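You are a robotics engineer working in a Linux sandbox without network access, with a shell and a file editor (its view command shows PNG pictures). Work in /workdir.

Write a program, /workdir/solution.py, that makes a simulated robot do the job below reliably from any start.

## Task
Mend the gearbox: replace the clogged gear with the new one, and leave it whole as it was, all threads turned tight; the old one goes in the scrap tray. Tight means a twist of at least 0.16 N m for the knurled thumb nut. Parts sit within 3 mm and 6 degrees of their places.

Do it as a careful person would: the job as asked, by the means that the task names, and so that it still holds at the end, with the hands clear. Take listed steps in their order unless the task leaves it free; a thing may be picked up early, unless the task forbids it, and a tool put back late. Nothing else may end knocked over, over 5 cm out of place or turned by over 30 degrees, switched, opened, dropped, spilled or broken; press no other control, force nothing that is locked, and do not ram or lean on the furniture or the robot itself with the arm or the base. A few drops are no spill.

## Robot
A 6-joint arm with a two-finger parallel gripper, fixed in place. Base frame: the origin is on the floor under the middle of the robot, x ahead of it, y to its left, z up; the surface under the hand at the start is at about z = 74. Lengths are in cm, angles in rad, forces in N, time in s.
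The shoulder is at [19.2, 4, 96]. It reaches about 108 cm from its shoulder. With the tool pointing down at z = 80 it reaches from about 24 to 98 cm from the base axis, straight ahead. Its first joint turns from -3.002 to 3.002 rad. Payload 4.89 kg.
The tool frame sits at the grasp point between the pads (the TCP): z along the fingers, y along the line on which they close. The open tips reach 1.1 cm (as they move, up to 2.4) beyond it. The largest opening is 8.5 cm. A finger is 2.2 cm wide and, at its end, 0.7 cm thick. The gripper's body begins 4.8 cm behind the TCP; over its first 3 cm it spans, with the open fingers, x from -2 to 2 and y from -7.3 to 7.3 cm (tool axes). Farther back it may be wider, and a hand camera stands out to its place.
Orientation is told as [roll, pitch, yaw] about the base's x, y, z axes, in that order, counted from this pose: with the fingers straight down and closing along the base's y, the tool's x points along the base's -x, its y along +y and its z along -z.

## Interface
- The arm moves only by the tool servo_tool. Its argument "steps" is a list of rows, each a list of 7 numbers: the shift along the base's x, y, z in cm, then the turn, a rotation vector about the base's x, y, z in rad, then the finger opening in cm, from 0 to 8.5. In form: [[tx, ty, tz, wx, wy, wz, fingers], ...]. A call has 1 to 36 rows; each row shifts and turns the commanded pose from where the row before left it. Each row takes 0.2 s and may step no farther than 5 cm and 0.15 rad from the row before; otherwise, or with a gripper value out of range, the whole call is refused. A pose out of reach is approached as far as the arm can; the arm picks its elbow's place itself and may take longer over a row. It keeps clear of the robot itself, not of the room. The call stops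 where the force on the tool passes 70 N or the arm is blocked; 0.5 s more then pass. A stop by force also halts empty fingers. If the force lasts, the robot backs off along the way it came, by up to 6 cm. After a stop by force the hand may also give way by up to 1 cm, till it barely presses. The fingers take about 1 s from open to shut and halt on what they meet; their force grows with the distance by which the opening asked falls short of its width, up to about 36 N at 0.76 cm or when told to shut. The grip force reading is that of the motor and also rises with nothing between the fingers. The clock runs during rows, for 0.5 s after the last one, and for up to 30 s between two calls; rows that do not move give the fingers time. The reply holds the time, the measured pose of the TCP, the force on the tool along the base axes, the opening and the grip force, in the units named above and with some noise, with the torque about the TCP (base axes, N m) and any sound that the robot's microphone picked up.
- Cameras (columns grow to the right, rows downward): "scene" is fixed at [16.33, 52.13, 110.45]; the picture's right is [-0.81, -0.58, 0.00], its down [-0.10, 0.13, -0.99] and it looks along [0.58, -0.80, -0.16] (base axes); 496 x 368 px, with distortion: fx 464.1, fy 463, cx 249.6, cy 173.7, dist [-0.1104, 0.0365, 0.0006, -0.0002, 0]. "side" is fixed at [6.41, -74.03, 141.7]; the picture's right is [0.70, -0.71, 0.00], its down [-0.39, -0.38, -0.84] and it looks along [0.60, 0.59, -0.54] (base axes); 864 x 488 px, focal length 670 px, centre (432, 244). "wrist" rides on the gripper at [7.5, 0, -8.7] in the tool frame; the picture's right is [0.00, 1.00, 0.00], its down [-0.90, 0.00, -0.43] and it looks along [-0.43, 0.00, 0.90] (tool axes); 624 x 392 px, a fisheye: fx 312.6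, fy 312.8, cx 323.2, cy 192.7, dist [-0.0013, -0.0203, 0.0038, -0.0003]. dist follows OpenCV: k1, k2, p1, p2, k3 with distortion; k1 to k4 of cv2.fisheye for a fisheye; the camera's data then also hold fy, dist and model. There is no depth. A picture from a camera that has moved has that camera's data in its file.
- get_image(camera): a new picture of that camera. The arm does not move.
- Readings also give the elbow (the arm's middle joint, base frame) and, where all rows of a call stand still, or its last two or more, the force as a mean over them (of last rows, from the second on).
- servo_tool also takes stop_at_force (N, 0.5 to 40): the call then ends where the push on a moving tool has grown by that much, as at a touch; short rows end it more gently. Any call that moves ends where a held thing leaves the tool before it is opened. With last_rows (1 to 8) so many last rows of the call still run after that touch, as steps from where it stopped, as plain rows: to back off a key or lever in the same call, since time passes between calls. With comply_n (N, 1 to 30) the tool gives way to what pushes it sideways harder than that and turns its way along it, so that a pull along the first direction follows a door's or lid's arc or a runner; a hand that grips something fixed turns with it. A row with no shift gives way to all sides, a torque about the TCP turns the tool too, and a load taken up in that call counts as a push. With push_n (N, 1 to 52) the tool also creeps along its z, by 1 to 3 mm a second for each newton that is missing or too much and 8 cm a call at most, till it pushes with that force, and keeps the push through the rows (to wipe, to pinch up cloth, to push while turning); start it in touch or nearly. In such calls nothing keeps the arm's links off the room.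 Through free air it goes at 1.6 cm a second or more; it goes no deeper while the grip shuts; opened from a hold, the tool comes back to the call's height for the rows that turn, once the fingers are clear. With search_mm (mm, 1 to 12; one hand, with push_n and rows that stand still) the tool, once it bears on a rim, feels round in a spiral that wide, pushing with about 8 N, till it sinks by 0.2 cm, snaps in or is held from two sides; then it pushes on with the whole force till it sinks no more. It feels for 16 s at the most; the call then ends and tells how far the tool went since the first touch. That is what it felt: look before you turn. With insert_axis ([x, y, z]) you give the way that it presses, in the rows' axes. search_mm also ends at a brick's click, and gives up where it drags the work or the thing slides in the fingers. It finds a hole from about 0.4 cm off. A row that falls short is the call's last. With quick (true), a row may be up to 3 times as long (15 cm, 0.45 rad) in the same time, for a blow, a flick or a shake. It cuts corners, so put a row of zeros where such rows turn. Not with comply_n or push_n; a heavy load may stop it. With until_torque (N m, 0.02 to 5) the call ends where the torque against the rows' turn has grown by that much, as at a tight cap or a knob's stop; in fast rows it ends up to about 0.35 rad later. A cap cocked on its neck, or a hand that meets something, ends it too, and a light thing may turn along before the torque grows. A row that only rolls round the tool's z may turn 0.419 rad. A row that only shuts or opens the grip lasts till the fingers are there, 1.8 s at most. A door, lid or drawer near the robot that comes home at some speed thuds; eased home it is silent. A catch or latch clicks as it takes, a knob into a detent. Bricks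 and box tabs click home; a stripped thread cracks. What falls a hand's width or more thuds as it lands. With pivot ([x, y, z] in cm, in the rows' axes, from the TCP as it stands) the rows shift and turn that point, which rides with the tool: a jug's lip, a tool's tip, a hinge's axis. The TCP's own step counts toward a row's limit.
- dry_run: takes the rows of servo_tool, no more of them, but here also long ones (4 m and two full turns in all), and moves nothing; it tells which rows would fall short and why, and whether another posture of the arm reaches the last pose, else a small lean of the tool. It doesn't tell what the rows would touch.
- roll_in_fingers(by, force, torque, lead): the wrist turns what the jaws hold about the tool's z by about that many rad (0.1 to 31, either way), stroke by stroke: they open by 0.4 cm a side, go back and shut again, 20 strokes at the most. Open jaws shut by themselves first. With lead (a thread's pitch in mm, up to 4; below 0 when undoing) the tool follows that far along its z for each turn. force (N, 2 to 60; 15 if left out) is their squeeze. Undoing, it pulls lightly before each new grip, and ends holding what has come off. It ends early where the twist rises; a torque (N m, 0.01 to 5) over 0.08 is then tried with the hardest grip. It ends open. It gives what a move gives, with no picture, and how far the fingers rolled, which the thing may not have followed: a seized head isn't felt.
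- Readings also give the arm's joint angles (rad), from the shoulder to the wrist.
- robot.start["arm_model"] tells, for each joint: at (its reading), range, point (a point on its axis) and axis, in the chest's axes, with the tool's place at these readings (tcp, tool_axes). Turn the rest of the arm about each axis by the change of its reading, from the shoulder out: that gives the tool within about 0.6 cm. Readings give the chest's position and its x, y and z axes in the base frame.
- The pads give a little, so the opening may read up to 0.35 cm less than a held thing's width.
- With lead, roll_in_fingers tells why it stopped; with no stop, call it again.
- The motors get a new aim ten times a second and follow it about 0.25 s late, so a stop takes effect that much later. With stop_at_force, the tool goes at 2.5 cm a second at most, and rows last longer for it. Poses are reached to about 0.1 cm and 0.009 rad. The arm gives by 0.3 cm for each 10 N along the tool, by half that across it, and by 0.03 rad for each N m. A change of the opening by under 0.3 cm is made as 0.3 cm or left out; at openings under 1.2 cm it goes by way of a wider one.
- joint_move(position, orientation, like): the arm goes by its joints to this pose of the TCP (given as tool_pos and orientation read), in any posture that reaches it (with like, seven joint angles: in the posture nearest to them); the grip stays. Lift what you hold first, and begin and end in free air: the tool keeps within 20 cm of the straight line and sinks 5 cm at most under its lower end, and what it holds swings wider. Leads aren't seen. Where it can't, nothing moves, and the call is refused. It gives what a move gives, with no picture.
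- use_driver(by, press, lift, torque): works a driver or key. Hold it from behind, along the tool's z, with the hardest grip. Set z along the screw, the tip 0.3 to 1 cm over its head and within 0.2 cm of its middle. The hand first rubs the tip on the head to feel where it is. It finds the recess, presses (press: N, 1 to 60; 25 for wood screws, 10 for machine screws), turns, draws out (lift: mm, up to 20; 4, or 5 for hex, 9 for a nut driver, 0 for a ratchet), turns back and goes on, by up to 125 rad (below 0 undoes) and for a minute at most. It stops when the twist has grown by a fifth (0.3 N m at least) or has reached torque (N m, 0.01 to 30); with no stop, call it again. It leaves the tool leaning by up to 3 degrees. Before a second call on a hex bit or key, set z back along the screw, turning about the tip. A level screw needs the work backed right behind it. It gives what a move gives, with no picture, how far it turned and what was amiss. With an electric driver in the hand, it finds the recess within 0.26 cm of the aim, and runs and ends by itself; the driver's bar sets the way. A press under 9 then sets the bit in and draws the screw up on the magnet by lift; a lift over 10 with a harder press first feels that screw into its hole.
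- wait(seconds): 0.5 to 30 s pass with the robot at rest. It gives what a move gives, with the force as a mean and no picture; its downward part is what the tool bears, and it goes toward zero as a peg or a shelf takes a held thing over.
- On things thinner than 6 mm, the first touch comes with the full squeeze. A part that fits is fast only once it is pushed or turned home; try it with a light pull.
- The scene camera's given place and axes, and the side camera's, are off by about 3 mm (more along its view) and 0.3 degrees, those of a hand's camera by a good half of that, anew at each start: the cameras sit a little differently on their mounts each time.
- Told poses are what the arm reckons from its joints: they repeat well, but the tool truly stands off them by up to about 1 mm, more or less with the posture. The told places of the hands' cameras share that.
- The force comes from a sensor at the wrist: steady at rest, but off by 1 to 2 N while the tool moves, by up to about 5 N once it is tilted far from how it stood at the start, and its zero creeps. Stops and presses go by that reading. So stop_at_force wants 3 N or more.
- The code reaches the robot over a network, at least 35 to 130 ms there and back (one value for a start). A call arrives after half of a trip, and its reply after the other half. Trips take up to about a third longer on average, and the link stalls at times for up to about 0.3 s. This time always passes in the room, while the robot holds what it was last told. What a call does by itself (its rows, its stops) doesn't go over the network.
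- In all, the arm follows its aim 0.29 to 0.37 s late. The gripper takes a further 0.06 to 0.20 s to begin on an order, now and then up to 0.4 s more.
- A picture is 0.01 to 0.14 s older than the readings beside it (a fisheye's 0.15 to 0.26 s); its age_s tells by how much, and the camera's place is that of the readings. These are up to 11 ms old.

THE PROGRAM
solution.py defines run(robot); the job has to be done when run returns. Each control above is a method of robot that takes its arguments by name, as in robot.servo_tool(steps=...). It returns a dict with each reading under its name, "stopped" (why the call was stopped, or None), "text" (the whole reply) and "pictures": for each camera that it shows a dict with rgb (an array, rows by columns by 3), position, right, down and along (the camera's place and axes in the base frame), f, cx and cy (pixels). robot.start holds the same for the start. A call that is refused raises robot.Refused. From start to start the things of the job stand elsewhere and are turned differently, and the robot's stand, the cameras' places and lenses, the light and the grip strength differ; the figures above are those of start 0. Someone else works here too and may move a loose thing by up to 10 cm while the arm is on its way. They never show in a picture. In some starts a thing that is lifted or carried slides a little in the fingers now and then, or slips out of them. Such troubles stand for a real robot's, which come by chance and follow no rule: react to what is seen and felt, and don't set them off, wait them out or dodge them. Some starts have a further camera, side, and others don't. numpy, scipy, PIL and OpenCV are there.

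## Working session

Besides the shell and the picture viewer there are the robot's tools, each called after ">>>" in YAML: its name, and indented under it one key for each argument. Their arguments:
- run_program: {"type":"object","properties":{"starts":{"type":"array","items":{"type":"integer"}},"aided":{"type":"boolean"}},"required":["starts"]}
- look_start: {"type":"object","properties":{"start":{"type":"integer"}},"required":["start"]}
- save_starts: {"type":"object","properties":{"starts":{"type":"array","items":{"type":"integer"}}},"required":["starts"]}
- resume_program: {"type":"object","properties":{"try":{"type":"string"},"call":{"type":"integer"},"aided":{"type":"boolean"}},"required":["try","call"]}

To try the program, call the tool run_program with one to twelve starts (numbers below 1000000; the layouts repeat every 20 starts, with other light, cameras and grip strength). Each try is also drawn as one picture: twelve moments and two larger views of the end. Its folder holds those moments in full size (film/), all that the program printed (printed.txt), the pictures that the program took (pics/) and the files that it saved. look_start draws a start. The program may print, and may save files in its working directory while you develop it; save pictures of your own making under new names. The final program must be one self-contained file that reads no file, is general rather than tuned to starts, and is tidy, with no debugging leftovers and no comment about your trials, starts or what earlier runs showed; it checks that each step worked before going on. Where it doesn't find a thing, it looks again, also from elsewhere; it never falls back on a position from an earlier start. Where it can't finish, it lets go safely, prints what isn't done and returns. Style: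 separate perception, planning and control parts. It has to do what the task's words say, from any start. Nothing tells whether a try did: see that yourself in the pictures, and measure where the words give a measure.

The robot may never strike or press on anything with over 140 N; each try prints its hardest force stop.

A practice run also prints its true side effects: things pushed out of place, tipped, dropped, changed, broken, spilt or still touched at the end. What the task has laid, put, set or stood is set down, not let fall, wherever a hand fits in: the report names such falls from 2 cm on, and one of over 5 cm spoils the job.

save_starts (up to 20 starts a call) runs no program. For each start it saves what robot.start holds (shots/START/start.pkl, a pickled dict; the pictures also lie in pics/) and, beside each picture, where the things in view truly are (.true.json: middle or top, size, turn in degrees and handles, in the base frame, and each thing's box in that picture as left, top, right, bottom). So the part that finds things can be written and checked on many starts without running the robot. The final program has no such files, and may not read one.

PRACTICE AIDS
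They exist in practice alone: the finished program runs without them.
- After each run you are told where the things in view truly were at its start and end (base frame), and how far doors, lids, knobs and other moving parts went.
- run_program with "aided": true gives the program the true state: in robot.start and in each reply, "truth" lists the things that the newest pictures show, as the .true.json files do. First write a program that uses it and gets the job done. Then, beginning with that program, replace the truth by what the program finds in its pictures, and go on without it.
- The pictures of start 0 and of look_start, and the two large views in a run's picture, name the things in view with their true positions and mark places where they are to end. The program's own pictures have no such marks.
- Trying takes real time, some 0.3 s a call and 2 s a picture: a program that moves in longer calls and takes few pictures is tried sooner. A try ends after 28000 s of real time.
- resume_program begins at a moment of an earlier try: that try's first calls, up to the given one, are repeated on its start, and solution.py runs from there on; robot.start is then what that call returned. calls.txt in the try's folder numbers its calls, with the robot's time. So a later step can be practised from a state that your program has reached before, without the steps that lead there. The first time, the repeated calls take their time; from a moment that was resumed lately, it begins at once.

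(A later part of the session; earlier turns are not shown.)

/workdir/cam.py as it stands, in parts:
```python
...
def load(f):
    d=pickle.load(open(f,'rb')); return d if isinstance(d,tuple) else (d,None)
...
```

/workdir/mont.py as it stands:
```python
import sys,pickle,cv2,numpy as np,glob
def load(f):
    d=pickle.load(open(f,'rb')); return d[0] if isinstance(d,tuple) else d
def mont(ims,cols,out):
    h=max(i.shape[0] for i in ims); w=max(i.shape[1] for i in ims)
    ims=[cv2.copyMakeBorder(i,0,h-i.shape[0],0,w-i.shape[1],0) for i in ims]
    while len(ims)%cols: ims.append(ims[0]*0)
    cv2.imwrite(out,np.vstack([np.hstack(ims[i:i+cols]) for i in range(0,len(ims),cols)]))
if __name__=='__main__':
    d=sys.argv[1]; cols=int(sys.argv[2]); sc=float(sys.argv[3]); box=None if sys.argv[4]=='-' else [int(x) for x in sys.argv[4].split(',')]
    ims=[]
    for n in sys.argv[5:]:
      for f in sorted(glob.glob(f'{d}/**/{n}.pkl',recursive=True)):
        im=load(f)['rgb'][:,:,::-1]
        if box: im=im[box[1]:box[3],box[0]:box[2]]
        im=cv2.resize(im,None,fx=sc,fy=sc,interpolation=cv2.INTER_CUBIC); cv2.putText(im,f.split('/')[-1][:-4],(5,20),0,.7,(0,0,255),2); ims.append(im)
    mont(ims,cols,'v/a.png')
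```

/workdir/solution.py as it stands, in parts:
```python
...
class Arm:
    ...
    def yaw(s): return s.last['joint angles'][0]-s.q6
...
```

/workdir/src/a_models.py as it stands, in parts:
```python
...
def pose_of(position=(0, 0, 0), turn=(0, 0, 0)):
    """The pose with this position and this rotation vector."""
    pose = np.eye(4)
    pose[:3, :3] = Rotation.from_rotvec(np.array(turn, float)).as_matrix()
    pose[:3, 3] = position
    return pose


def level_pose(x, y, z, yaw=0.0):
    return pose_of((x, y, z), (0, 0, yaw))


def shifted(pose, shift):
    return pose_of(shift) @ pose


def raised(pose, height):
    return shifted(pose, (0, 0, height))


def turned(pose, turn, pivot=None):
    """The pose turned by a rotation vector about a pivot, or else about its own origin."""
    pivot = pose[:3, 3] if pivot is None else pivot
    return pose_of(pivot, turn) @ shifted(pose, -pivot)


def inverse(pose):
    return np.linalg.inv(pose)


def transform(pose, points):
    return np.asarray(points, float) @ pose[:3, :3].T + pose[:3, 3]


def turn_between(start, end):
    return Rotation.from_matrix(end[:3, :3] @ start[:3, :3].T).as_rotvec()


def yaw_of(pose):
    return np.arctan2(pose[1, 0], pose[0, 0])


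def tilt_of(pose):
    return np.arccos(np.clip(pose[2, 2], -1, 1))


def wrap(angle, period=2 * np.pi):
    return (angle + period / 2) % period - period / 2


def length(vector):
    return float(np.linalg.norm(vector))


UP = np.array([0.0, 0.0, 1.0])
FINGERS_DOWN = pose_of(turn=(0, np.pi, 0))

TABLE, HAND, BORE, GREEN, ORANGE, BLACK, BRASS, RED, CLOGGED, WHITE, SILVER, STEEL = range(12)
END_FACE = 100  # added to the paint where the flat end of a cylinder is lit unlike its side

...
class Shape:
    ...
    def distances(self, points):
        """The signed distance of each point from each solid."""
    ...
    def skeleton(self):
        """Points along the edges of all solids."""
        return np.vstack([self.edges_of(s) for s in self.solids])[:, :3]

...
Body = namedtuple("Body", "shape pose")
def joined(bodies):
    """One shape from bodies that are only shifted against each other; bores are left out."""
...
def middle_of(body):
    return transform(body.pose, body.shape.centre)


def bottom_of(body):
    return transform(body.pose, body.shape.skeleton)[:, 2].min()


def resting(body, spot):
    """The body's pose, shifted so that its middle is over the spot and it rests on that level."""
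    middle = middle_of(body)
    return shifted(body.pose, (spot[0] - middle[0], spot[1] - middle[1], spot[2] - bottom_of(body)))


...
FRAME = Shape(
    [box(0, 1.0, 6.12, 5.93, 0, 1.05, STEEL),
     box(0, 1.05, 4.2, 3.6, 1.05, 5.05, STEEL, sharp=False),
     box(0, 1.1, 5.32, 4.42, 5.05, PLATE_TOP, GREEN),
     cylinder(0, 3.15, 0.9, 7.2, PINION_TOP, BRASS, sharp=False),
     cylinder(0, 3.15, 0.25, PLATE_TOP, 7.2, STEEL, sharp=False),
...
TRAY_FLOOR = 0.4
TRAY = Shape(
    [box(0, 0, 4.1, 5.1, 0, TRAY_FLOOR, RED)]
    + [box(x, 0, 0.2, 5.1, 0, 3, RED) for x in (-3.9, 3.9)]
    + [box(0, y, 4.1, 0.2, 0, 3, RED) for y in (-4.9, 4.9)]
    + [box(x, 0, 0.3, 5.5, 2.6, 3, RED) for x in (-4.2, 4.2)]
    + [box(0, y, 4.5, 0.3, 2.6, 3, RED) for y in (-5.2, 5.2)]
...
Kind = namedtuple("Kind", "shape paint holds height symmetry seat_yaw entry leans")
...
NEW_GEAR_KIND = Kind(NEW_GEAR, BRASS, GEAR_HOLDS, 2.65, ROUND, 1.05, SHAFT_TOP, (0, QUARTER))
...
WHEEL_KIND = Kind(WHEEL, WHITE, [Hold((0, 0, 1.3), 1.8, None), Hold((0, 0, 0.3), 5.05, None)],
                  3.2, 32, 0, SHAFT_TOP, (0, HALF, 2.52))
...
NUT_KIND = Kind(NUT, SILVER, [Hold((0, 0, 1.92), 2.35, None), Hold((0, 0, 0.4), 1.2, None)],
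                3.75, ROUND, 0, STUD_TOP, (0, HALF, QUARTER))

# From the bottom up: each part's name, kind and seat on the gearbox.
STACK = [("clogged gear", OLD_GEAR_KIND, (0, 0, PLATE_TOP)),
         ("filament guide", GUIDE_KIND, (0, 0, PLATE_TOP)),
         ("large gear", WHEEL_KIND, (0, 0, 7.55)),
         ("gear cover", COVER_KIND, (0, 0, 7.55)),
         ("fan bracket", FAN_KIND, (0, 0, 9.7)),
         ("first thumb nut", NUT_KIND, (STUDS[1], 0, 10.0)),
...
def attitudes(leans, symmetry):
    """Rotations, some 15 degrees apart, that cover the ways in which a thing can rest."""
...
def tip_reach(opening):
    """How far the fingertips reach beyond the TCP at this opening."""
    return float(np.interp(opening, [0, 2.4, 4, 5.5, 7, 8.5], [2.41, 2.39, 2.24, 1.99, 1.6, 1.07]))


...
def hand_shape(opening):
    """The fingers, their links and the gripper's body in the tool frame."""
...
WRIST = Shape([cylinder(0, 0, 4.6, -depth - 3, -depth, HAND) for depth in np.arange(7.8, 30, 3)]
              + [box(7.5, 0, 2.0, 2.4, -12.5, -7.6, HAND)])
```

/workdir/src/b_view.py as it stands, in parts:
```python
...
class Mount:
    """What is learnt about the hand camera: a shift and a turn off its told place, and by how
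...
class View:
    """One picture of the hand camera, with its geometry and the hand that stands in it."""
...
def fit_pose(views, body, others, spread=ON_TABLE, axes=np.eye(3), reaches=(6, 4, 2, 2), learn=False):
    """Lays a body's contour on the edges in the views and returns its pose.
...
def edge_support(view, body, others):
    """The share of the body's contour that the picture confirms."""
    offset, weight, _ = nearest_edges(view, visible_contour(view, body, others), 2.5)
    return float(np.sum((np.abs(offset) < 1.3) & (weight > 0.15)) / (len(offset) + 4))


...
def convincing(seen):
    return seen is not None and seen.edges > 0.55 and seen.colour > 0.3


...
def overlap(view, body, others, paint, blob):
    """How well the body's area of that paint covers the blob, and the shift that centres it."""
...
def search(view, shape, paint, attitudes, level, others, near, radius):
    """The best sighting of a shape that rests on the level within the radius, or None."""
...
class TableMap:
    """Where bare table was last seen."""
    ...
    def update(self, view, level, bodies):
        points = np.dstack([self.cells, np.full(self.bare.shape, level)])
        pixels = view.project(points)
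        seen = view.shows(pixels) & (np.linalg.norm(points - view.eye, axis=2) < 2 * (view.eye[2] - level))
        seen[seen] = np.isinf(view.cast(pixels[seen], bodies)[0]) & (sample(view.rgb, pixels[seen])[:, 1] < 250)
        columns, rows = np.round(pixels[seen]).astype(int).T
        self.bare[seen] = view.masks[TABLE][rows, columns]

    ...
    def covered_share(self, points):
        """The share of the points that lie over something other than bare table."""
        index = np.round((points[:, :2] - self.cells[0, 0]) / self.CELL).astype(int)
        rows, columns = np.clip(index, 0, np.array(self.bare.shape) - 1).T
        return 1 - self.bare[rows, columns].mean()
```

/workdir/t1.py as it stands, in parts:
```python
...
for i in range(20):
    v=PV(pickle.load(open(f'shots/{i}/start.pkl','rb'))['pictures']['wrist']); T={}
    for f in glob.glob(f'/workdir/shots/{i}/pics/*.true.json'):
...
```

```bash
cd /workdir && cat > src/c_plan.py <<'E'


# ======================================================================================
# Planning
# ======================================================================================

class Part:
    """A thing of the job and what is known of where it is."""

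    def __init__(self, name, kind, seat=None, mounted=False):
        self.name, self.kind, self.mounted = name, kind, mounted
        self.seat = None if seat is None else pose_of(seat)
        self.pose = None       # where it lies loose, if that is known
        self.last_place = None  # where to begin looking for it otherwise

    def at(self, pose):
        return Body(self.kind.shape, pose)


class Scene:
    """The table, the gearbox and the parts, as far as they are known."""

    def __init__(self):
        self.level = NOMINAL_TABLE
        self.frame = None
        self.stack = [Part(name, kind, seat, mounted=True) for name, kind, seat in STACK]
        self.new_gear = Part("new gear", NEW_GEAR_KIND, STACK[0][2])
        self.tray = Part("scrap tray", TRAY_KIND)
        self.parts = [*self.stack, self.new_gear, self.tray]
        self.map = TableMap()

    def seat_of(self, part):
        return self.frame @ part.seat

    def gearbox_shape(self, without=None):
        return assembly(tuple(part for part in self.parts if part.mounted and part is not without))

    def bodies(self, without=None):
        """Everything of known place but the part named."""
        gearbox = [] if self.frame is None else [Body(self.gearbox_shape(without), self.frame)]
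        return gearbox + [part.at(part.pose) for part in self.parts
                          if part.pose is not None and part is not without]


@lru_cache(maxsize=None)
def assembly(parts):
    return joined([Body(FRAME, np.eye(4))] + [part.at(part.seat) for part in parts])


def upright_tool(position, heading=0.0):
    return level_pose(*position, heading) @ FINGERS_DOWN


def heading_of(tool):
    """The hand's yaw, taken from the line on which the fingers close."""
    return np.arctan2(-tool[0, 1], tool[1, 1])


def bearing_of(tool):
    """About where the arm's first joint stands for this pose of the tool."""
    return np.arctan2(tool[1, 3] - SHOULDER[1], tool[0, 3] - SHOULDER[0])


def wrist_allows(tool):
    return abs(wrap(bearing_of(tool) - heading_of(tool))) < 2.8


def gap_between(first, second):
    """The least distance of two bodies; below zero where they overlap."""
    gap = np.inf
    for probe, solid in ((first, second), (second, first)):
        points = transform(inverse(solid.pose) @ probe.pose, probe.shape.skeleton[::3])
        points = points[(np.abs(points - solid.shape.centre) < solid.shape.size / 2 + 4).all(1)]
        gap = min(gap, solid.shape.distances(points).min(initial=4.0))
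    return gap


def hand_bottom(tool, opening):
    """The height of the hand's lowest point."""
    return min(bottom_of(Body(shape, tool)) for shape in (hand_shape(opening), WRIST))


def way_is_clear(tool, opening, obstacles, margin):
    """Whether the hand can sink straight down to this pose with a margin to the obstacles."""
    return all(gap_between(Body(shape, raised(tool, height)), obstacle) >= margin
               for height in (0, 2, 4, 7) for obstacle in obstacles
               for shape in (hand_shape(opening), WRIST))


def awkwardness(scene, tool, preferred=0.0):
    """Grows with the hand's turn from the preferred heading and its reach over unknown things."""
    outskirts = transform(tool, [(x, y, -6) for x in (-2, 2, 6, 10) for y in (-8, -4, 0, 4, 8)])
    return abs(wrap(heading_of(tool) - preferred)) + 2 * scene.map.covered_share(outskirts)


def plan_look(scene, spot, heights, opening=OPEN):
    """The lowest pose from which the camera sees the spot between the fingers."""
    for height in heights:
        poses = [upright_tool((*spot[:2], scene.level + height), heading)
                 for heading in np.arange(-6, 7) * 0.26]
        for tool in sorted(poses, key=lambda pose: awkwardness(scene, pose)):
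            if way_is_clear(tool, opening, scene.bodies(), 1.0):
                return tool
    return upright_tool((*spot[:2], scene.level + TRAVEL_HEIGHT))


# tool: the hand's pose. grip: the part's pose in the tool frame. width: the part's width
# between the pads. opening: of the fingers on their way to it and from it.
Grasp = namedtuple("Grasp", "tool grip width opening")


def grasp_of(pose, tool, width, slack=1.1):
    return Grasp(tool, inverse(tool) @ pose, width, round(width + slack, 2))


def usual_grasp(kind, pose, yaw, slack=1.1):
    """The grasp from above on an upright part, turned against it by this yaw."""
    hold = kind.holds[0]
    return grasp_of(pose, pose @ upright_tool((*hold.point[:2], kind.height), yaw), hold.width, slack)


def first_clear(scene, part, grasps):
    """The first of the grasps that the hand can reach; roomy ones go before tight ones."""
    obstacles = scene.bodies(without=part)
    for margin in (0.7, 0.25, 0.03):
        for grasp in grasps:
            if wrist_allows(grasp.tool) and way_is_clear(grasp.tool, grasp.opening, obstacles, margin):
                return grasp
    return None


def plan_upright_grasp(scene, part):
    count = 32 if part.kind.holds[0].axis is None else 2
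    grasps = [(usual_grasp(part.kind, part.pose, 2 * np.pi * step / count, slack),
               2.0 * (slack < 1) + 1.5 * (count == 2) * step)
              for step in range(count) for slack in (1.1, 0.5)]
    grasps.sort(key=lambda entry: awkwardness(scene, entry[0].tool) + entry[1])
    return first_clear(scene, part, [grasp for grasp, _ in grasps])


def seated_tool(scene, part, grip):
    """The hand's pose at which the part, so gripped, sits in its seat."""
    symmetry, preferred = part.kind.symmetry, yaw_of(scene.frame) + part.kind.seat_yaw
    tools = [scene.seat_of(part) @ level_pose(0, 0, 0, 2 * np.pi * step / symmetry) @ inverse(grip)
             for step in range(symmetry)]
    return min(tools, key=lambda tool: abs(wrap(heading_of(tool) - preferred)))


def plan_parking(scene, part, grip, opening, attitude):
    """The hand's pose at which the part stands, in this attitude, on a free spot of the table."""
    cells, obstacles = scene.map.cells.reshape(-1, 2), scene.bodies(without=part)
    offset = cells - scene.frame[:2, 3]
    cost = np.linalg.norm(offset, axis=1) + 2 * np.maximum(offset[:, 0] + 3, 0)
    in_reach = (np.linalg.norm(cells, axis=1) > 38) & (np.linalg.norm(offset, axis=1) > 15)
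    for spare in (3.5, 2.0):
        room = length(part.kind.shape.size[:2]) / 2 + spare
        spots = np.flatnonzero(in_reach & (scene.map.room().ravel() > room + 1.5))
        for obstacle in obstacles:
            points = np.c_[cells[spots], np.full(len(spots), scene.level + 0.7)]
            spots = spots[obstacle.shape.distances(transform(inverse(obstacle.pose), points)).min(1) > room]
        for index in spots[np.argsort(cost[spots])][:900:3]:
            tool = resting(part.at(attitude), (*cells[index], scene.level)) @ inverse(grip)
            if way_is_clear(tool, opening, obstacles, 1.0):
                return tool
    return None


def spiral(radii):
    """Sideways offsets to try in turn: none, then rings of these radii."""
    yield np.zeros(3)
    for radius in radii:
        count = int(np.ceil(2 * np.pi * radius / 0.19))
        for angle in 2 * np.pi * np.arange(count) / count:
            yield radius * np.array([np.cos(angle), np.sin(angle), 0])


def viewpoints(level, centre):
    """Poses from which to look for something near the centre: from over it, then from around it."""
    yield upright_tool((*centre[:2], level + 20))
    for height, radius in ((22, 11), (32, 22)):
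        for angle in np.arange(5) * 2 * np.pi / 5:
            x, y = centre[:2] + radius * np.array([np.cos(angle + 1), np.sin(angle + 1)])
            yield upright_tool((min(max(x, 40), max(centre[0], 70) + 4), y, level + height))
E
cat > src/d_arm.py <<'E'


# ======================================================================================
# Control
# ======================================================================================

class Setback(Exception):
    """A step went wrong, but another attempt may succeed."""


class Dropped(Setback):
    """The part has left the fingers."""


class Failure(Exception):
    """The job can't go on."""


class Arm:
    """Moves the hand to poses. The robot takes steps, so this keeps count of its aim."""

    ROLL_LIMIT = 2.85

    def __init__(self, robot):
        self.robot, self.reading = robot, robot.start
        self.aim, self.opening = self.pose, OPEN
        self.held_width = None

    @property
    def pose(self):
        turn = Rotation.from_euler("xyz", self.reading["orientation"]).as_rotvec()
        return pose_of(self.reading["tool_pos"], turn) @ FINGERS_DOWN

    @property
    def height(self):
        return self.reading["tool_pos"][2]

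    @property
    def roll(self):
        return self.reading["joint angles"][-1]

    @property
    def width(self):
        return self.reading["gripper_width"]

    @property
    def twist(self):
        """The torque with which a thread resists being tightened."""
        return self.reading["ft_torque"][2]

    def rows_along(self, poses):
        return [[float(value) for value in (*(end - start)[:3, 3], *turn_between(start, end), self.opening)]
                for start, end in zip([self.aim, *poses], poses)]

    def follow(self, poses, **stops):
        """Runs through the poses, one a row, and tells whether something stopped the hand."""
        for first in range(0, len(poses), 36):
            batch = poses[first:first + 36]
            self.reading = self.robot.servo_tool(steps=self.rows_along(batch), **stops)
            self.aim = batch[-1]
            stopped = bool(self.reading["stopped"])
            if stopped:
                self.settle_aim()
            if self.held_width and (self.width < self.held_width - 0.6 or self.reports_loss()):
                self.held_width = None
                raise Dropped("it slipped out of the fingers")
            if stopped:
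                return True
        return False

    def reports_loss(self):
        return "left the tool" in (self.reading["stopped"] or "")

    def settle_aim(self):
        """After a touch the aim is where the hand stands, at least in height."""
        self.aim = raised(self.aim, self.height - self.aim[2, 3])
        if length((self.pose - self.aim)[:3, 3]) > 0.2 or length(turn_between(self.aim, self.pose)) > 0.03:
            self.aim = self.pose

    def path_to(self, target, step):
        """Poses on the straight way to the target; the wrist turns the way that its range allows."""
        start = self.aim
        swing = wrap(heading_of(target) - heading_of(start))
        roll = self.roll + bearing_of(target) - bearing_of(start) - swing
        swing += 2 * np.pi * np.round(roll / (2 * np.pi))
        lean = turn_between(turned(start, swing * UP), target)
        shift = (target - start)[:3, 3]
        count = int(1.3 * max(length(shift) / step, (abs(swing) + length(lean)) / 0.14)) + 1
        shares = np.arange(1, count + 1) / count
        shares -= 0.28 * np.sin(2 * np.pi * shares) / (2 * np.pi)
        return [shifted(turned(turned(turned(start, swing * UP), share * lean), (share - 1) * swing * UP),
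                        share * shift) for share in shares]

    def move(self, target, step=3.0):
        """A move through free air that ends at rest."""
        if self.follow(self.path_to(target, step) + [target] * 2):
            raise Setback(f"the hand was stopped on its way ({self.reading['stopped']})")
        # The hand lands a little off its aim at random, so only a share of the miss is believed.
        miss = (self.pose - self.aim)[:3, 3]
        share = 0.3 if length(miss) < 0.25 else 1.0
        self.aim = shifted(turned(self.aim, share * turn_between(self.aim, self.pose)), share * miss)
        if length(miss) > 1.0:
            raise Setback("the arm fell short of its goal")

    def feel(self, height, force, step=0.15):
        """Moves straight up or down to a height and tells whether it met that force on the way."""
        way = height - self.aim[2, 3]
        count = int(abs(way) / step) + 1
        return self.follow([raised(self.aim, way * (row + 1) / count) for row in range(count)],
                           stop_at_force=force)

    def spin(self, angle, rise=0.0, **stops):
        """Turns the hand about the vertical and tells whether a torque stopped it."""
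        count = int(abs(angle) / 0.4) + 1
        stopped = self.follow([raised(turned(self.aim, share * angle * UP), share * rise)
                               for share in np.arange(1, count + 1) / count], **stops)
        if stopped:
            self.aim = self.pose
        return stopped

    def open(self, opening):
        self.opening, self.held_width = opening, None
        self.follow([self.aim])
        self.settle_aim()

    def grip(self, width):
        """Shuts the fingers on something of about this width."""
        self.opening = 0.0
        self.follow([self.aim])
        if self.reading["gripper_force"] < 10 or self.width > width + 0.25:
            self.follow([self.aim] * 4)
        if not -0.4 < self.width - width < 0.25:
            raise Setback(f"the fingers shut to {self.width} cm instead of {width} cm")
        self.held_width = self.width

    def can_reach(self, target):
        reply = self.robot.dry_run(steps=self.rows_along(self.path_to(target, 10)))
        return "short" not in reply["text"]

    def picture(self):
        return self.robot.get_image(camera="wrist")["pictures"]["wrist"]
E
python3 - <<'E'
s=open('/workdir/src/a_models.py').read()
s=s.replace('''FINGERS_DOWN = pose_of(turn=(0, np.pi, 0))
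''','''FINGERS_DOWN = pose_of(turn=(0, np.pi, 0))
SHOULDER, NOMINAL_TABLE, OPEN = (19.2, 4.0), 74.0, 8.5
TRAVEL_HEIGHT = 17.5  # of the TCP over the table: whatever the hand carries clears the gearbox
''')
s=s.replace('''
# From the bottom up''','''TRAY_KIND = Kind(TRAY, RED, [], None, 2, None, None, (0,))

# From the bottom up''')
open('/workdir/src/a_models.py','w').write(s)
E
grep -rn "dry_run" runs/*/solution.py | head -3; python3 -c "
import pickle; s=pickle.load(open('/workdir/shots/0/start.pkl','rb')); print(s['arm_model'])"
```

```text
{'at': [-1.27409, -0.11153, 0.0, 1.74446, 1.63293, 1.5708, -1.27426], 'range': [[-2.96706, 2.96706], [-1.65806, 1.95477], [0.0, 0.0], [0.03491, 2.86234], [-1.15192, 4.76475], [-2.96706, 2.96706], [-3.05433, 3.05433]], 'point': [[6.0, 0.0, 0.0], [19.2, 4.04, 0.0], [19.2, 4.04, 0.0], [5.29, 4.73, 42.24], [16.73, -32.68, 39.8], [28.87, -28.97, 39.8], [31.8, -38.53, 29.8]], 'axis': [[0.0, 0.0, 1.0], [0.9563, 0.2924, 0.0], [0.0, 0.0, 0.0], [0.9563, 0.2924, 0.0], [-0.9563, -0.2924, 0.0], [-0.2924, 0.9563, 0.0], [0.0, 0.0, -1.0]], 'slides': [False, False, False, False, False, False, False], 'tcp': [31.8, -38.53, 15.6], 'tool_axes': [[-1.0, -0.0001, 0.0], [-0.0001, 1.0, 0.0], [0.0, 0.0, -1.0]]}
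```

```bash
cd /workdir && python3 - <<'E'
import pickle,numpy as np
for i in range(0,20,3):
    m=pickle.load(open(f'shots/{i}/start.pkl','rb'))['arm_model']; p=np.array(m['point'][0]); d=np.array(m['tcp'])-p
    print(p,d@m['axis'][1],m['at'][0],np.arctan2(d[1],d[0])-np.arcsin(13.4/np.hypot(*d[:2])))
s=open('src/a_models.py').read()
s=s.replace("SHOULDER, NOMINAL_TABLE, OPEN = (19.2, 4.0), 74.0, 8.5\n","NOMINAL_TABLE, OPEN = 74.0, 8.5\nFIRST_AXIS_X, ARM_OFFSET = 6.0, 13.4  # the arm turns about this axis and works in a plane beside it\n")
open('src/a_models.py','w').write(s)
s=open('src/c_plan.py').read()
s=s.replace('''    return np.arctan2(tool[1, 3] - SHOULDER[1], tool[0, 3] - SHOULDER[0])
''','''    x, y = tool[0, 3] - FIRST_AXIS_X, tool[1, 3]
    return np.arctan2(y, x) - np.arcsin(min(1, ARM_OFFSET / np.hypot(x, y)))
''')
open('src/c_plan.py','w').write(s)
E
cat > src/e_job.py <<'E'


class Lookout:
    """Takes the hand camera to where it sees things, and enters them in the scene."""

    def __init__(self, arm, scene):
        self.arm, self.scene, self.mount = arm, scene, Mount()

    def travel(self, target):
        """Up, across and down to a pose, clear of the gearbox."""
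        arm, safe = self.arm, self.scene.level + TRAVEL_HEIGHT
        if length((target - arm.aim)[:2, 3]) > 1.5 or length(turn_between(arm.aim, target)) > 0.3:
            if arm.aim[2, 3] < safe - 0.3:
                arm.move(raised(arm.aim, safe - arm.aim[2, 3]))
            if target[2, 3] < safe - 0.3:
                arm.move(raised(target, safe - target[2, 3]))
        arm.move(target)

    def look(self, tool=None, held=()):
        """A view from this pose or from where the hand is; held lists what the fingers carry."""
        if tool is not None:
            self.travel(tool)
        hand = Body(hand_shape(round(self.arm.width, 1)), self.arm.pose)
        view = View(self.arm.picture(), self.mount, hand)
        carried = [Body(shape, hand.pose @ grip) for shape, grip in held]
        self.scene.map.update(view, self.scene.level, self.scene.bodies() + carried)
        return view

    def find_gearbox(self):
        """Looks over the table until the gearbox shows, then measures it from all round."""
        scene, shape = self.scene, self.scene.gearbox_shape()
        overviews = [upright_tool((x, y, scene.level + 36)) for x in (58, 75) for y in (-15, 20, -50)]
        for tool in [None, *overviews]:
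            view = self.look(tool)
            seen = search(view, shape, GREEN, attitudes([0], 1), scene.level, [], view.eye, 70)
            if seen and seen.edges > 0.75 and self.measure_gearbox(Body(shape, seen.pose)):
                return
        raise Failure("the gearbox wasn't found")

    def measure_gearbox(self, body):
        """Fits the gearbox, and the camera's mount with it, to views from several sides."""
        scene, views = self.scene, []
        for back, height, heading in ((0, 34, 0), (0, 18, -1.6), (2, 18, 1.6), (0, 18, 0)):
            offset = transform(level_pose(0, 0, 0, heading), (-back, 0, height))
            views.append(self.look(upright_tool(body.pose[:3, 3] + offset, heading)))
            body = body._replace(pose=fit_pose(views, body, [], (0.7, 0.7, 0.7, 1e-4, 1e-4, 0.05),
                                               reaches=(8, 5, 3, 2), learn=len(views) > 1))
            if edge_support(views[-1], body, []) < 0.7:
                return False
            scene.frame, scene.level = body.pose, body.pose[2, 3]
        self.survey = views
        return True

    def adopt_level(self, level):
        """Brings the camera's mount into line with the height at which the table was felt."""
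        scene = self.scene
        body = Body(scene.gearbox_shape(), raised(scene.frame, level - scene.level))
        scene.frame = fit_pose(self.survey, body, [], (0.3, 0.3, 0.01, 1e-4, 1e-4, 0.02), learn=True)
        scene.level = scene.frame[2, 3]

    def spot(self, view, part, near, radius, held=()):
        """The best sighting of a loose part on the table in this view, or None."""
        kind, others = part.kind, self.scene.bodies(without=part) + list(held)
        return search(view, kind.shape, kind.paint, attitudes(kind.leans, kind.symmetry),
                      self.scene.level, others, near, radius)

    def confirm(self, part, held):
        """Looks closely at where the part should be; it may turn out to lie near by."""
        scene = self.scene
        heights = (TRAVEL_HEIGHT,) if part is scene.tray else (7, 10, 13)
        for _ in range(4):
            middle = middle_of(part.at(part.pose))
            view = self.look(plan_look(scene, middle, heights, self.arm.opening), held)
            carried = [Body(shape, view.hand.pose @ grip) for shape, grip in held]
            seen = sighting(view, part.at(part.pose), scene.bodies(without=part) + carried)
            if seen.edges < 0.85 or not convincing(seen):
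                rival = self.spot(view, part, middle, 14, carried)
                if rival and (not convincing(seen) or rival.edges > seen.edges + 0.08):
                    seen = rival
            if not convincing(seen):
                break
            part.pose = seen.pose
            if length(middle_of(part.at(seen.pose)) - middle) < 1.2:
                return True
        part.pose = None
        return False

    def locate(self, part, held=()):
        """Finds a loose part, first where it should be and then all round that place."""
        scene = self.scene
        if part.pose is not None:
            part.last_place = part.pose[:3, 3]
            if self.confirm(part, held):
                return
        for tool in viewpoints(scene.level, part.last_place):
            view = self.look(tool, held)
            carried = [Body(shape, view.hand.pose @ grip) for shape, grip in held]
            seen = self.spot(view, part, part.last_place, 45, carried)
            if seen:
                part.pose = seen.pose
                if self.confirm(part, held):
                    return
        raise Failure(f"the {part.name} wasn't found")


class Job:
    """The steps of the repair."""

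    ATTEMPTS, STROKE_RISE, TIGHT = 6, 0.09, 0.22

    def __init__(self, robot):
        self.arm, self.scene = Arm(robot), Scene()
        self.lookout = Lookout(self.arm, self.scene)
        self.travel = self.lookout.travel
        self.held, self.grasp = None, None
        old_gear, *others = self.scene.stack
        self.steps = ([("find the things", self.survey, None)]
                      + [(f"take off the {part.name}", self.remove, part) for part in others[::-1]]
                      + [("scrap the clogged gear", self.scrap, old_gear)]
                      + [(f"fit the {part.name}", self.fit, part) for part in [self.scene.new_gear, *others]])

    def do(self):
        while self.steps:
            title, action, part = self.steps[0]
            self.persist(title, action, part)
            self.steps.pop(0)
        self.withdraw()

    def persist(self, title, action, part):
        for _ in range(self.ATTEMPTS):
            try:
                return action(part)
            except Dropped as trouble:
                print(f"{title}: {trouble}")
                self.note_drop()
            except Setback as trouble:
                print(f"{title}: {trouble}")
                if self.held is None:
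                    self.arm.open(min(OPEN, self.arm.width + 1.1))
        raise Failure(f"no success in {self.ATTEMPTS} attempts")

    def note_drop(self):
        part, self.held = self.held, None
        part.mounted, part.pose, part.last_place = False, None, self.arm.pose[:3, 3]
        self.arm.open(self.grasp.opening)

    @property
    def carried(self):
        return [(self.held.kind.shape, self.grasp.grip)] if self.held else []

    def withdraw(self):
        self.travel(raised(self.arm.aim, max(0, self.scene.level + 28 - self.arm.height)))

    # ---- finding the things

    def survey(self, _):
        scene, lookout = self.scene, self.lookout
        lookout.find_gearbox()
        for part in (scene.tray, scene.new_gear):
            part.last_place = scene.frame[:3, 3]
            for view in lookout.survey[::-1]:
                seen = part.pose is None and lookout.spot(view, part, part.last_place, 45)
                if seen:
                    part.pose = seen.pose
        lookout.adopt_level(self.feel_table())
        for part in (scene.tray, scene.new_gear):
            if part.pose is None:
                lookout.locate(part)

    def feel_table(self):
        """Touches a bare spot with the fingertips and returns the table's height."""
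        arm, scene, opening = self.arm, self.scene, 2.4
        nut = scene.stack[-1]
        tool = plan_parking(scene, nut, usual_grasp(nut.kind, np.eye(4), 0).grip, opening, np.eye(4))
        if tool is None:
            raise Failure("there is no free spot on the table")
        touch = scene.level + tip_reach(opening)
        arm.opening = opening
        self.travel(raised(tool, touch + 1.0 - tool[2, 3]))
        if not arm.feel(touch - 1.0, 3, step=0.08):
            raise Setback("the table wasn't felt")
        level = arm.height - tip_reach(opening)
        arm.move(raised(arm.aim, 2))
        return level

    # ---- taking and setting down

    def close_on(self, part, grasp, tool=None):
        """Brings the open fingers down round a part and grips it."""
        arm, tool = self.arm, grasp.tool if tool is None else tool
        above = raised(tool, max(2.5, min(5.0, arm.height - tool[2, 3])))
        if part.mounted:
            above = raised(tool, self.scene.level + TRAVEL_HEIGHT - 1 - tool[2, 3])
        arm.opening = grasp.opening
        self.travel(above)
        if abs(arm.width - grasp.opening) > 0.35:
            arm.follow([arm.aim] * 5)
        if arm.feel(tool[2, 3], 6, step=0.4) and arm.height > tool[2, 3] + 0.25:
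            raise Setback("the fingers met something on their way down")
        arm.grip(grasp.width)
        self.held, self.grasp = part, grasp

    def lift(self, height):
        """Draws the held part straight up, off whatever it sits on."""
        if self.arm.feel(height, 15, step=0.4):
            self.arm.feel(self.grasp.tool[2, 3], 4)
            self.let_go()
            raise Setback("it didn't come free")
        self.held.mounted, self.held.pose = False, None

    def let_go(self):
        self.arm.open(self.grasp.opening)
        self.held = None

    def take_off(self, part):
        scene, kind = self.scene, part.kind
        self.close_on(part, usual_grasp(kind, scene.seat_of(part), kind.seat_yaw))
        if kind is NUT_KIND:
            self.unscrew()
        self.lift(scene.level + kind.entry + kind.height + 0.6)

    def pick_up(self, part):
        self.arm.opening = OPEN
        self.lookout.locate(part)
        if tilt_of(part.pose) > 0.2:
            raise Failure(f"the {part.name} isn't upright")
        grasp = plan_upright_grasp(self.scene, part)
        if grasp is None:
            raise Failure(f"the fingers can't get at the {part.name}")
        self.close_on(part, grasp)
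        self.lift(self.arm.height + 1.0)

    def set_down(self, tool):
        """Lowers the held part till it is felt to stand, near this pose of the hand, and lets go."""
        arm, part = self.arm, self.held
        self.travel(raised(tool, 1.4))
        if not arm.feel(tool[2, 3] - 1.0, 3.5):
            raise Setback("nothing was felt under it")
        self.let_go()
        part.pose = tool @ self.grasp.grip

    def park(self):
        scene, part, grasp = self.scene, self.held, self.grasp
        attitude = level_pose(0, 0, 0, yaw_of(grasp.tool @ grasp.grip) - heading_of(grasp.tool))
        tool = plan_parking(scene, part, grasp.grip, grasp.opening, attitude)
        if tool is not None:
            self.lookout.look(raised(tool, scene.level + TRAVEL_HEIGHT - tool[2, 3]), self.carried)
            tool = plan_parking(scene, part, grasp.grip, grasp.opening, attitude)
        if tool is None:
            raise Failure("there is no free spot on the table")
        self.set_down(tool)

    def remove(self, part):
        if part.mounted:
            self.take_off(part)
        if self.held:
            self.park()
        self.arm.opening = OPEN
        self.lookout.locate(part)

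    def scrap(self, part):
        scene = self.scene
        if part.mounted:
            self.take_off(part)
        elif not self.held:
            self.pick_up(part)
        self.lookout.locate(scene.tray, self.carried)
        heading = wrap(yaw_of(scene.tray.pose), np.pi)
        pose = turned(self.grasp.tool @ self.grasp.grip, (heading - heading_of(self.grasp.tool)) * UP)
        pose = resting(part.at(pose), transform(scene.tray.pose, (0, 0, TRAY_FLOOR)))
        self.set_down(pose @ inverse(self.grasp.grip))
        self.lookout.locate(scene.tray)
        if np.abs(transform(inverse(scene.tray.pose), middle_of(part.at(part.pose)))[:2]).max() > 3.7:
            raise Setback("it isn't in the tray")

    # ---- building up

    def check_grip(self):
        """Measures how the part sits in the fingers and tells how far it has slid and tipped."""
        view = self.lookout.look(held=self.carried)
        tool = view.hand.pose
        expected = self.held.at(tool @ self.grasp.grip)
        seen = sighting(view, expected, self.scene.bodies(), axes=tool[:3, :3],
                        spread=(0.3, 0.03, 0.02, 0.003, 0.05, 0.01))
        slide = length(middle_of(self.held.at(seen.pose)) - middle_of(expected))
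        return seen, slide, length(turn_between(expected.pose, seen.pose))

    def press_home(self, tool):
        """Slides the held part down to its seat and tells whether it got there."""
        arm, part, home = self.arm, self.held, tool[2, 3]
        entry = home + part.kind.entry - part.seat[2, 3]
        twists = [0.05, -0.1, 0.15, -0.125, 0.05] if part.kind is WHEEL_KIND else [0, 0]
        for attempt, twist in enumerate(twists + [None]):
            if not arm.feel(home - 0.6, 4 + min(2 * attempt, 6) * (twist == 0)):
                return False
            if arm.height < home + 0.22:
                return True
            if arm.height > entry - 0.45 or twist is None:
                return False
            if twist:
                arm.move(turned(raised(arm.aim, 0.35), twist * UP))
        return False

    def fit(self, part):
        arm, scene, kind = self.arm, self.scene, part.kind
        if not part.mounted:
            if self.held:
                self.park()
            self.pick_up(part)
            tool = seated_tool(scene, part, self.grasp.grip)
            clear = kind.entry - part.seat[2, 3] + 0.5
            self.travel(raised(tool, clear + 0.7))
            seen, slide, tip = self.check_grip()
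            if not convincing(seen) or slide > 0.15 or tip > 0.05:
                raise Setback("it has shifted in the fingers")
            for offset in spiral((0.15, 0.3)):
                arm.move(shifted(raised(tool, clear), offset))
                if (self.start_thread if kind is NUT_KIND else self.press_home)(shifted(tool, offset)):
                    break
                arm.feel(tool[2, 3] + clear, 15, step=0.4)
            else:
                raise Setback("it didn't go on")
            part.mounted = True
        elif kind is NUT_KIND:
            self.close_on(part, usual_grasp(kind, scene.seat_of(part), 0))
        if kind is NUT_KIND:
            self.tighten()
        self.let_go()
        self.check_seat(part)

    def check_seat(self, part):
        arm, scene = self.arm, self.scene
        arm.move(raised(arm.aim, scene.level + TRAVEL_HEIGHT - arm.aim[2, 3]))
        view = self.lookout.look()
        seen = sighting(view, part.at(scene.seat_of(part)), scene.bodies(without=part),
                        spread=(0.1, 0.1, 0.1, 0.01, 0.01, 0.03))
        self.note_seat(part, seen)

    def note_seat(self, part, seen):
        pass

    # ---- the threads

    def regrip(self, roll, height):
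        """Takes the nut anew, with the wrist at this roll and the hand at this height."""
        arm, part, grasp = self.arm, self.held, self.grasp
        self.let_go()
        arm.spin(arm.roll - roll)
        arm.move(upright_tool((*self.scene.seat_of(part)[:2, 3], height), heading_of(arm.aim)))
        arm.grip(grasp.width)
        self.held = part

    def follows_pull(self):
        """Pulls lightly at the nut and tells whether it came along."""
        arm = self.arm
        arm.settle_aim()
        before = arm.height
        arm.follow([raised(arm.aim, 0.15), raised(arm.aim, 0.3), raised(arm.aim, 0.3)])
        if arm.height > before + 0.15:
            return True
        arm.follow([raised(arm.aim, -0.3)])
        return False

    def unscrew(self):
        arm, seated = self.arm, self.grasp.tool[2, 3]
        for stroke in range(14):
            self.regrip(arm.ROLL_LIMIT, seated + self.STROKE_RISE * min(stroke, 6))
            arm.spin(arm.roll + arm.ROLL_LIMIT, self.STROKE_RISE)
            if self.follows_pull():
                return
        self.let_go()
        raise Setback("the nut doesn't come off")

    def start_thread(self, tool):
        """Sets the nut on its stud, gives it a turn and tells whether the thread has taken."""
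        arm = self.arm
        arm.spin(arm.roll + arm.ROLL_LIMIT)
        if not arm.feel(tool[2, 3] - 0.2, 4, step=0.1) or arm.height > tool[2, 3] + 1.2:
            return False
        arm.follow([raised(arm.aim, -0.12)])
        arm.spin(arm.roll - arm.ROLL_LIMIT, -self.STROKE_RISE)
        return not self.follows_pull()

    def tighten(self):
        arm = self.arm
        seated = self.scene.seat_of(self.held)[2, 3] + NUT_KIND.height
        for stroke in range(1, 14):
            self.regrip(-arm.ROLL_LIMIT, seated + self.STROKE_RISE * max(6 - stroke, 0))
            stopped = arm.spin(arm.roll - arm.ROLL_LIMIT, -self.STROKE_RISE, until_torque=0.12)
            if stopped and self.draw_tight():
                return
        self.let_go()
        raise Setback("the nut doesn't get tight")

    def draw_tight(self):
        """Turns the nut on in small steps and tells whether its twist has become high enough."""
        arm, twists = self.arm, []
        while arm.roll < arm.ROLL_LIMIT and len(twists) < 10:
            arm.spin(-0.15)
            twists.append(arm.twist)
            if len(twists) >= 2 and min(twists[-2:]) >= self.TIGHT:
                return True
            if len(twists) >= 5 and max(twists) < 0.11:
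                return False
        return len(twists) == 10 and np.mean(twists[-5:]) > 0.17

    def give_up(self, reason):
        """Sets down what the hand holds, lifts the hand clear and tells what is left to do."""
        try:
            if self.held and not self.held.mounted:
                self.park()
            self.arm.open(min(OPEN, self.arm.width + 1.1))
            self.withdraw()
        except (Setback, Failure, self.arm.robot.Refused) as trouble:
            print(f"The hand couldn't be cleared: {trouble}.")
        print(f"Stopped: {reason}. Not done: {', '.join(title for title, _, _ in self.steps)}.")


def run(robot):
    job = Job(robot)
    try:
        job.do()
        print("The gearbox is mended.")
    except (Setback, Failure, robot.Refused) as reason:
        job.give_up(reason)
E
cat > shim.py <<'E'


# ---- dev shim
import pickle, functools, time as _time, traceback
np.set_printoptions(precision=3,suppress=True,linewidth=170)
_J={}
def _d(T): return f'{T[:3,3]} yaw {yaw_of(T):.3f} tilt {tilt_of(T):.3f}'
def _t(): return f"[{_J['job'].arm.reading['time']:.0f}]"
def _truth(name):
    key={'large gear':'reduction','fan bracket':'fan','first thumb nut':'nut','second thumb nut':'nut'}.get(name,name)
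    return [(t.get('centre',t.get('top')),t.get('yaw'),t.get('tilt')) for t in _J.get('truth',[]) if key in t['name']]
def _wrap(cls,name,after=None,before=None):
    f=getattr(cls,name)
    @functools.wraps(f)
    def g(self,*a,**k):
        if before: before(self,*a,**k)
        r=f(self,*a,**k)
        if after: after(self,r,*a,**k)
        return r
    setattr(cls,name,g)
def _picture(self):
    r=self.robot.get_image(camera='wrist'); _J['truth']=r.get('truth',[]); p=r['pictures']['wrist']; _J['n']=_J.get('n',0)+1; j=_J['job']
    st=dict(width=self.width,tool=self.pose,mount=j.lookout.mount.error.copy(),frame=j.scene.frame,level=j.scene.level,truth=_J['truth'],held=j.held and j.held.name,grip=j.grasp and j.grasp.grip,
            parts={q.name:(q.mounted,q.pose) for q in j.scene.parts},step=j.steps[0][0] if j.steps else 'end',caller=[f.name for f in traceback.extract_stack()[-5:-1]])
    pickle.dump((p,st),open(f"p{_J['n']:03d}.pkl",'wb')); return p
Arm.picture=_picture
_wrap(Job,'__init__',after=lambda s,r,*a:_J.update(job=s))
_wrap(Job,'persist',before=lambda s,t,*a:print(_t(),'==',t))
_wrap(Lookout,'measure_gearbox',after=lambda s,r,b:print(_t(),'gearbox',r,_d(s.scene.frame) if r else '',s.mount.error))
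_wrap(Lookout,'adopt_level',after=lambda s,r,l:print(_t(),'felt',round(l,3),_d(s.scene.frame),s.mount.error))
_sg=sighting
def sighting(view,body,others,**k):
    r=_sg(view,body,others,**k); c=traceback.extract_stack()[-2].name
    if c not in('<listcomp>','search'): print(f"   p{_J['n']} {c}: d {middle_of(Body(body.shape,r.pose))-middle_of(body)} w {turn_between(body.pose,r.pose)} e {r.edges:.2f} c {r.colour:.2f}")
    return r
_wrap(Lookout,'spot',after=lambda s,r,v,p,*a:print(f"   p{_J['n']} spot {p.name}:",r and f'{_d(r.pose)} e {r.edges:.2f} c {r.colour:.2f}'))
_wrap(Lookout,'locate',after=lambda s,r,p,*a:print(_t(),'located',p.name,middle_of(p.at(p.pose)),f'yaw {yaw_of(p.pose):.3f} tilt {tilt_of(p.pose):.2f}',_truth(p.name)))
_wrap(Job,'check_grip',after=lambda s,r:print('   in hand',middle_of(s.held.at(s.arm.pose@s.grasp.grip)),_truth(s.held.name)))
_wrap(Arm,'grip',after=lambda s,r,w:traceback.extract_stack()[-3].name!='regrip' and print(_t(),'grip',s.width,s.reading['gripper_force'],'miss',(s.pose-s.aim)[:3,3]))
_wrap(Arm,'feel',after=lambda s,r,h,f,**k:r and print(_t(),f'  touch({f}) at',s.reading['tool_pos'],'left',round(s.height-h,2),s.reading['contact_force']))
_wrap(Arm,'spin',after=lambda s,r,a,*x,**k:(r or abs(a+.15)<1e-9) and print('   twist',s.twist,'stop' if r else '',round(s.roll,2)))
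_wrap(Job,'follows_pull',after=lambda s,r:print(_t(),'  pull',r,s.arm.height,s.arm.reading['contact_force']))
_wrap(Job,'note_drop',before=lambda s:print(_t(),'DROP at',s.arm.reading['tool_pos'],s.arm.reading['text'][:300]))
E
cat > build.sh <<'E'
#!/bin/sh
cd /workdir; cat src/*.py > solution.py
[ "$1" = final ] || cat shim.py >> solution.py
[ -n "$2" ] && cat $2 >> solution.py
python3 -m pyflakes solution.py 2>/dev/null; python3 -c "import solution" && wc -l solution.py
E
chmod +x build.sh; ./build.sh
```

```text
[6. 0. 0.] 13.406368000000002 -1.27409 -1.2739195769424827
[6. 0. 0.] 13.397086000000002 -1.40551 -1.4056121902644627
[6. 0. 0.] 13.420580999999999 0.28763 0.28813555014074527
[6. 0. 0.] 13.402386 -0.25447 -0.2543893227536348
[6. 0. 0.] 13.396293 -0.2625 -0.2625812738399161
[6. 0. 0.] 13.419006 0.09128 0.09163294122264193
[6. 0. 0.] 13.406047999999998 0.3084 0.3085282323423178
1446 solution.py
```

>>> run_program:
  starts: [0]
  aided: true

```text
start 0: the program ran to its end; ended at 443 s after 212 calls; force stops 0; side effects: none; picture: runs/015_start0/film.png
truly, at the start (base frame, cm): new gear middle [63.8, -30.4, 74.7], turned 106.0 degrees; filament guide middle [63.0, -15.7, 80.7], turned -90.0 degrees; large reduction gear middle [63.0, -15.0, 82.4], turned -90.0 degrees; gear cover middle [63.0, -15.0, 82.6], turned -90.0 degrees; bracket fan middle [63.0, -15.0, 84.4], turned -90.0 degrees; knurled thumb nut middle [58.8, -15.0, 85.2], turned -90.0 degrees; knurled thumb nut middle [67.2, -15.0, 85.2], turned -90.0 degrees; clogged gear middle [63.0, -15.0, 80.5], turned -90.0 degrees; scrap tray top [69.0, -45.0, 74.4], turned -90.0 degrees
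truly, at the end (base frame, cm): new gear middle [63.8, -30.4, 74.7], turned 106.0 degrees; filament guide middle [54.0, -15.6, 75.5], turned 49.0 degrees; large reduction gear middle [41.5, -20.0, 74.9], turned -90.0 degrees; gear cover middle [47.5, -4.1, 75.1], turned -90.0 degrees; bracket fan middle [60.0, 2.5, 74.7], turned -90.0 degrees; knurled thumb nut middle [43.6, -11.9, 75.2], turned 140.0 degrees; knurled thumb nut middle [49.6, -20.3, 75.1], turned -89.0 degrees; clogged gear middle [63.0, -15.0, 80.5], turned -90.0 degrees; scrap tray top [69.0, -45.0, 74.4], turned -90.0 degrees; leaflet middle [91.9, -10.9, 87.3], turned -99.0 degrees; scrap tray middle [69.0, -45.0, 75.5], turned -90.0 degrees
.2], -90.0, 0)]
[181] == take off the first thumb nut
[191] grip 2.37 35.8 miss [-0.008 -0.007  0.031]
[203]   pull False 87.86 [-1.0, -0.6, -4.2]
[217]   pull False 87.94 [-1.3, -0.2, -5.2]
[232]   pull False 88.22 [-1.2, -0.2, -5.5]
[246]   pull False 88.34 [-1.4, 0.4, -1.2]
[259]   pull False 88.22 [-1.2, -0.3, -4.5]
[273]   pull False 88.41 [-0.9, 0.1, -2.1]
[285]   pull True 88.77 [0.1, -0.5, -1.0]
[299]   touch(3.5) at [49.53, -21.49, 77.92] left 1.16 [0.1, -0.2, 0.8]
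   p11 confirm: d [0.054 0.045 0.003] w [ 0.  0. -0.] e 0.83 c 0.76
   p11 spot first thumb nut: [ 49.554 -21.456  74.012] yaw -0.000 tilt 0.000 e 0.83 c 0.76
[302] located first thumb nut [ 49.554 -21.455  75.247] yaw -0.000 tilt 0.00 [([48.0, -14.9, 75.2], -98.0, 0), ([49.6, -21.5, 75.2], -103.0, 0)]
[302] == take off the fan bracket
[312] grip 4.0 34.2 miss [-0.043 -0.039  0.06 ]
[323]   touch(3.5) at [59.97, 2.48, 76.57] left 1.06 [0.2, -0.3, 0.5]
   p13 confirm: d [-0.034  0.008 -0.019] w [ 0.  0. -0.] e 0.95 c 0.90
[326] located fan bracket [59.966  2.508 74.665] yaw -0.000 tilt 0.00 [([60.0, 2.5, 74.7], -90.0, 0)]
[326] == take off the gear cover
[337] grip 5.41 35.4 miss [ 0.029 -0.014 -0.07 ]
[350]   touch(3.5) at [47.54, -4.08, 77.31] left 0.9 [-0.1, 0.1, 1.3]
   p15 confirm: d [ 0.01  -0.052 -0.013] w [0.    0.001 0.   ] e 0.99 c 0.99
[352] located gear cover [47.51  -4.052 75.057] yaw 0.000 tilt 0.00 [([47.5, -4.1, 75.1], -90.0, 0)]
[352] == take off the large gear
[364] grip 1.79 35.6 miss [ 0.005 -0.016  0.03 ]
[377]   touch(3.5) at [41.54, -20.0, 77.26] left 1.05 [0.1, -0.6, 0.2]
   p17 confirm: d [ 0.087 -0.004 -0.005] w [-0. -0.  0.] e 0.94 c 0.95
[380] located large gear [ 41.587 -20.004  74.88 ] yaw 0.000 tilt 0.00 [([41.5, -20.0, 74.9], -90.0, 0)]
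[380] == take off the filament guide
take off the filament guide: the fingers shut to 0.0 cm instead of 2.8 cm
take off the filament guide: the fingers shut to 0.0 cm instead of 2.8 cm
take off the filament guide: the fingers shut to 0.0 cm instead of 2.8 cm
take off the filament guide: the fingers shut to 0.0 cm instead of 2.8 cm
take off the filament guide: the fingers shut to 0.0 cm instead of 2.8 cm
take off the filament guide: the fingers shut to 0.0 cm instead of 2.8 cm
Stopped: no success in 6 attempts. Not done: take off the filament guide, scrap the clogged gear, fit the new gear, fit the filament guide, fit the large gear, fit the gear cover, fit the fan bracket, fit the first thumb nut, fit the second thumb nut.
```

```bash
cd /workdir && head -30 runs/015_start0/printed.txt | cut -c1-200; tail -42 runs/015_start0/calls.txt | cut -c1-200; python3 mont.py runs/015_start0 3 1 - p012 p013 p014 p015 p016 p017
```

```text
[0] == find the things
[45] gearbox True [ 63.02  -14.94   73.818] yaw 0.001 tilt 0.000 [ 0.006 -0.026 -0.065 -0.002  0.001  0.001  0.082]
   p7 spot scrap tray: [ 69.181 -44.459  73.825] yaw -0.005 tilt 0.000 e 0.80 c 0.99
   p7 spot new gear: [ 64.398 -29.568  74.699] yaw -0.981 tilt 1.571 e 0.71 c 0.82
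[56]   touch(3) at [48.05, -14.98, 76.4] left 1.19 [0.2, -0.2, 0.2]
[58] felt 74.01 [ 63.02 -14.94  74.01] yaw 0.001 tilt 0.000 [ 0.006  0.052 -0.237 -0.002  0.002  0.001  0.089]
[58] == take off the second thumb nut
[68] grip 2.37 35.8 miss [-0.018  0.007  0.06 ]
[81]   pull False 87.76 [-0.7, 0.5, -4.5]
[96]   pull False 88.09 [-1.5, -0.1, -4.9]
[110]   pull False 88.25 [-0.6, -0.2, -1.9]
[124]   pull False 88.14 [-0.9, 0.3, -4.3]
[137]   pull False 88.09 [-1.7, 0.4, -4.7]
[152]   pull False 88.5 [-1.6, 0.1, -5.0]
[166]   pull True 88.96 [-0.1, -0.6, -0.6]
[178]   touch(3.5) at [48.0, -14.94, 78.06] left 1.3 [0.0, -0.4, 0.3]
   p9 confirm: d [ 0.015  0.059 -0.002] w [-0.  0.  0.] e 0.88 c 0.76
[181] located second thumb nut [ 48.015 -14.941  75.243] yaw 0.000 tilt 0.00 [([48.0, -14.9, 75.2], -98.0, 0), ([67.2, -15.0, 85.2], -90.0, 0)]
[181] == take off the first thumb nut
[191] grip 2.37 35.8 miss [-0.008 -0.007  0.031]
[203]   pull False 87.86 [-1.0, -0.6, -4.2]
[217]   pull False 87.94 [-1.3, -0.2, -5.2]
[232]   pull False 88.22 [-1.2, -0.2, -5.5]
[246]   pull False 88.34 [-1.4, 0.4, -1.2]
[259]   pull False 88.22 [-1.2, -0.3, -4.5]
[273]   pull False 88.41 [-0.9, 0.1, -2.1]
[285]   pull True 88.77 [0.1, -0.5, -1.0]
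[299]   touch(3.5) at [49.53, -21.49, 77.92] left 1.16 [0.1, -0.2, 0.8]
   p11 confirm: d [0.054 0.045 0.003] w [ 0.  0. -0.] e 0.83 c 0.76
   p11 spot first thumb nut: [ 49.554 -21.456  74.012] yaw -0.000 tilt 0.000 e 0.83 c 0.76
171 357.5 s servo_tool
172 358.8 s servo_tool
173 362.5 s servo_tool
174 363.7 s servo_tool
175 365.5 s servo_tool
176 367.0 s servo_tool
177 369.5 s servo_tool
178 369.5 s get_image
179 372.0 s servo_tool
180 374.3 s servo_tool
181 377.2 s servo_tool
182 378.2 s servo_tool
183 379.7 s servo_tool
184 379.7 s get_image
185 381.8 s servo_tool
186 385.1 s servo_tool
187 386.3 s servo_tool
188 390.9 s servo_tool
189 392.4 s servo_tool
190 393.6 s servo_tool
191 395.4 s servo_tool
192 400.1 s servo_tool
193 401.5 s servo_tool
194 402.8 s servo_tool
195 404.6 s servo_tool
196 409.2 s servo_tool
197 410.7 s servo_tool
198 411.9 s servo_tool
199 413.7 s servo_tool
200 418.4 s servo_tool
201 419.8 s servo_tool
202 420.8 s servo_tool
203 422.7 s servo_tool
204 427.3 s servo_tool
205 428.8 s servo_tool
206 430.1 s servo_tool
207 431.9 s servo_tool
208 436.6 s servo_tool
209 438.2 s servo_tool
210 439.4 s servo_tool
211 440.5 s servo_tool
212 443.3 s servo_tool
```

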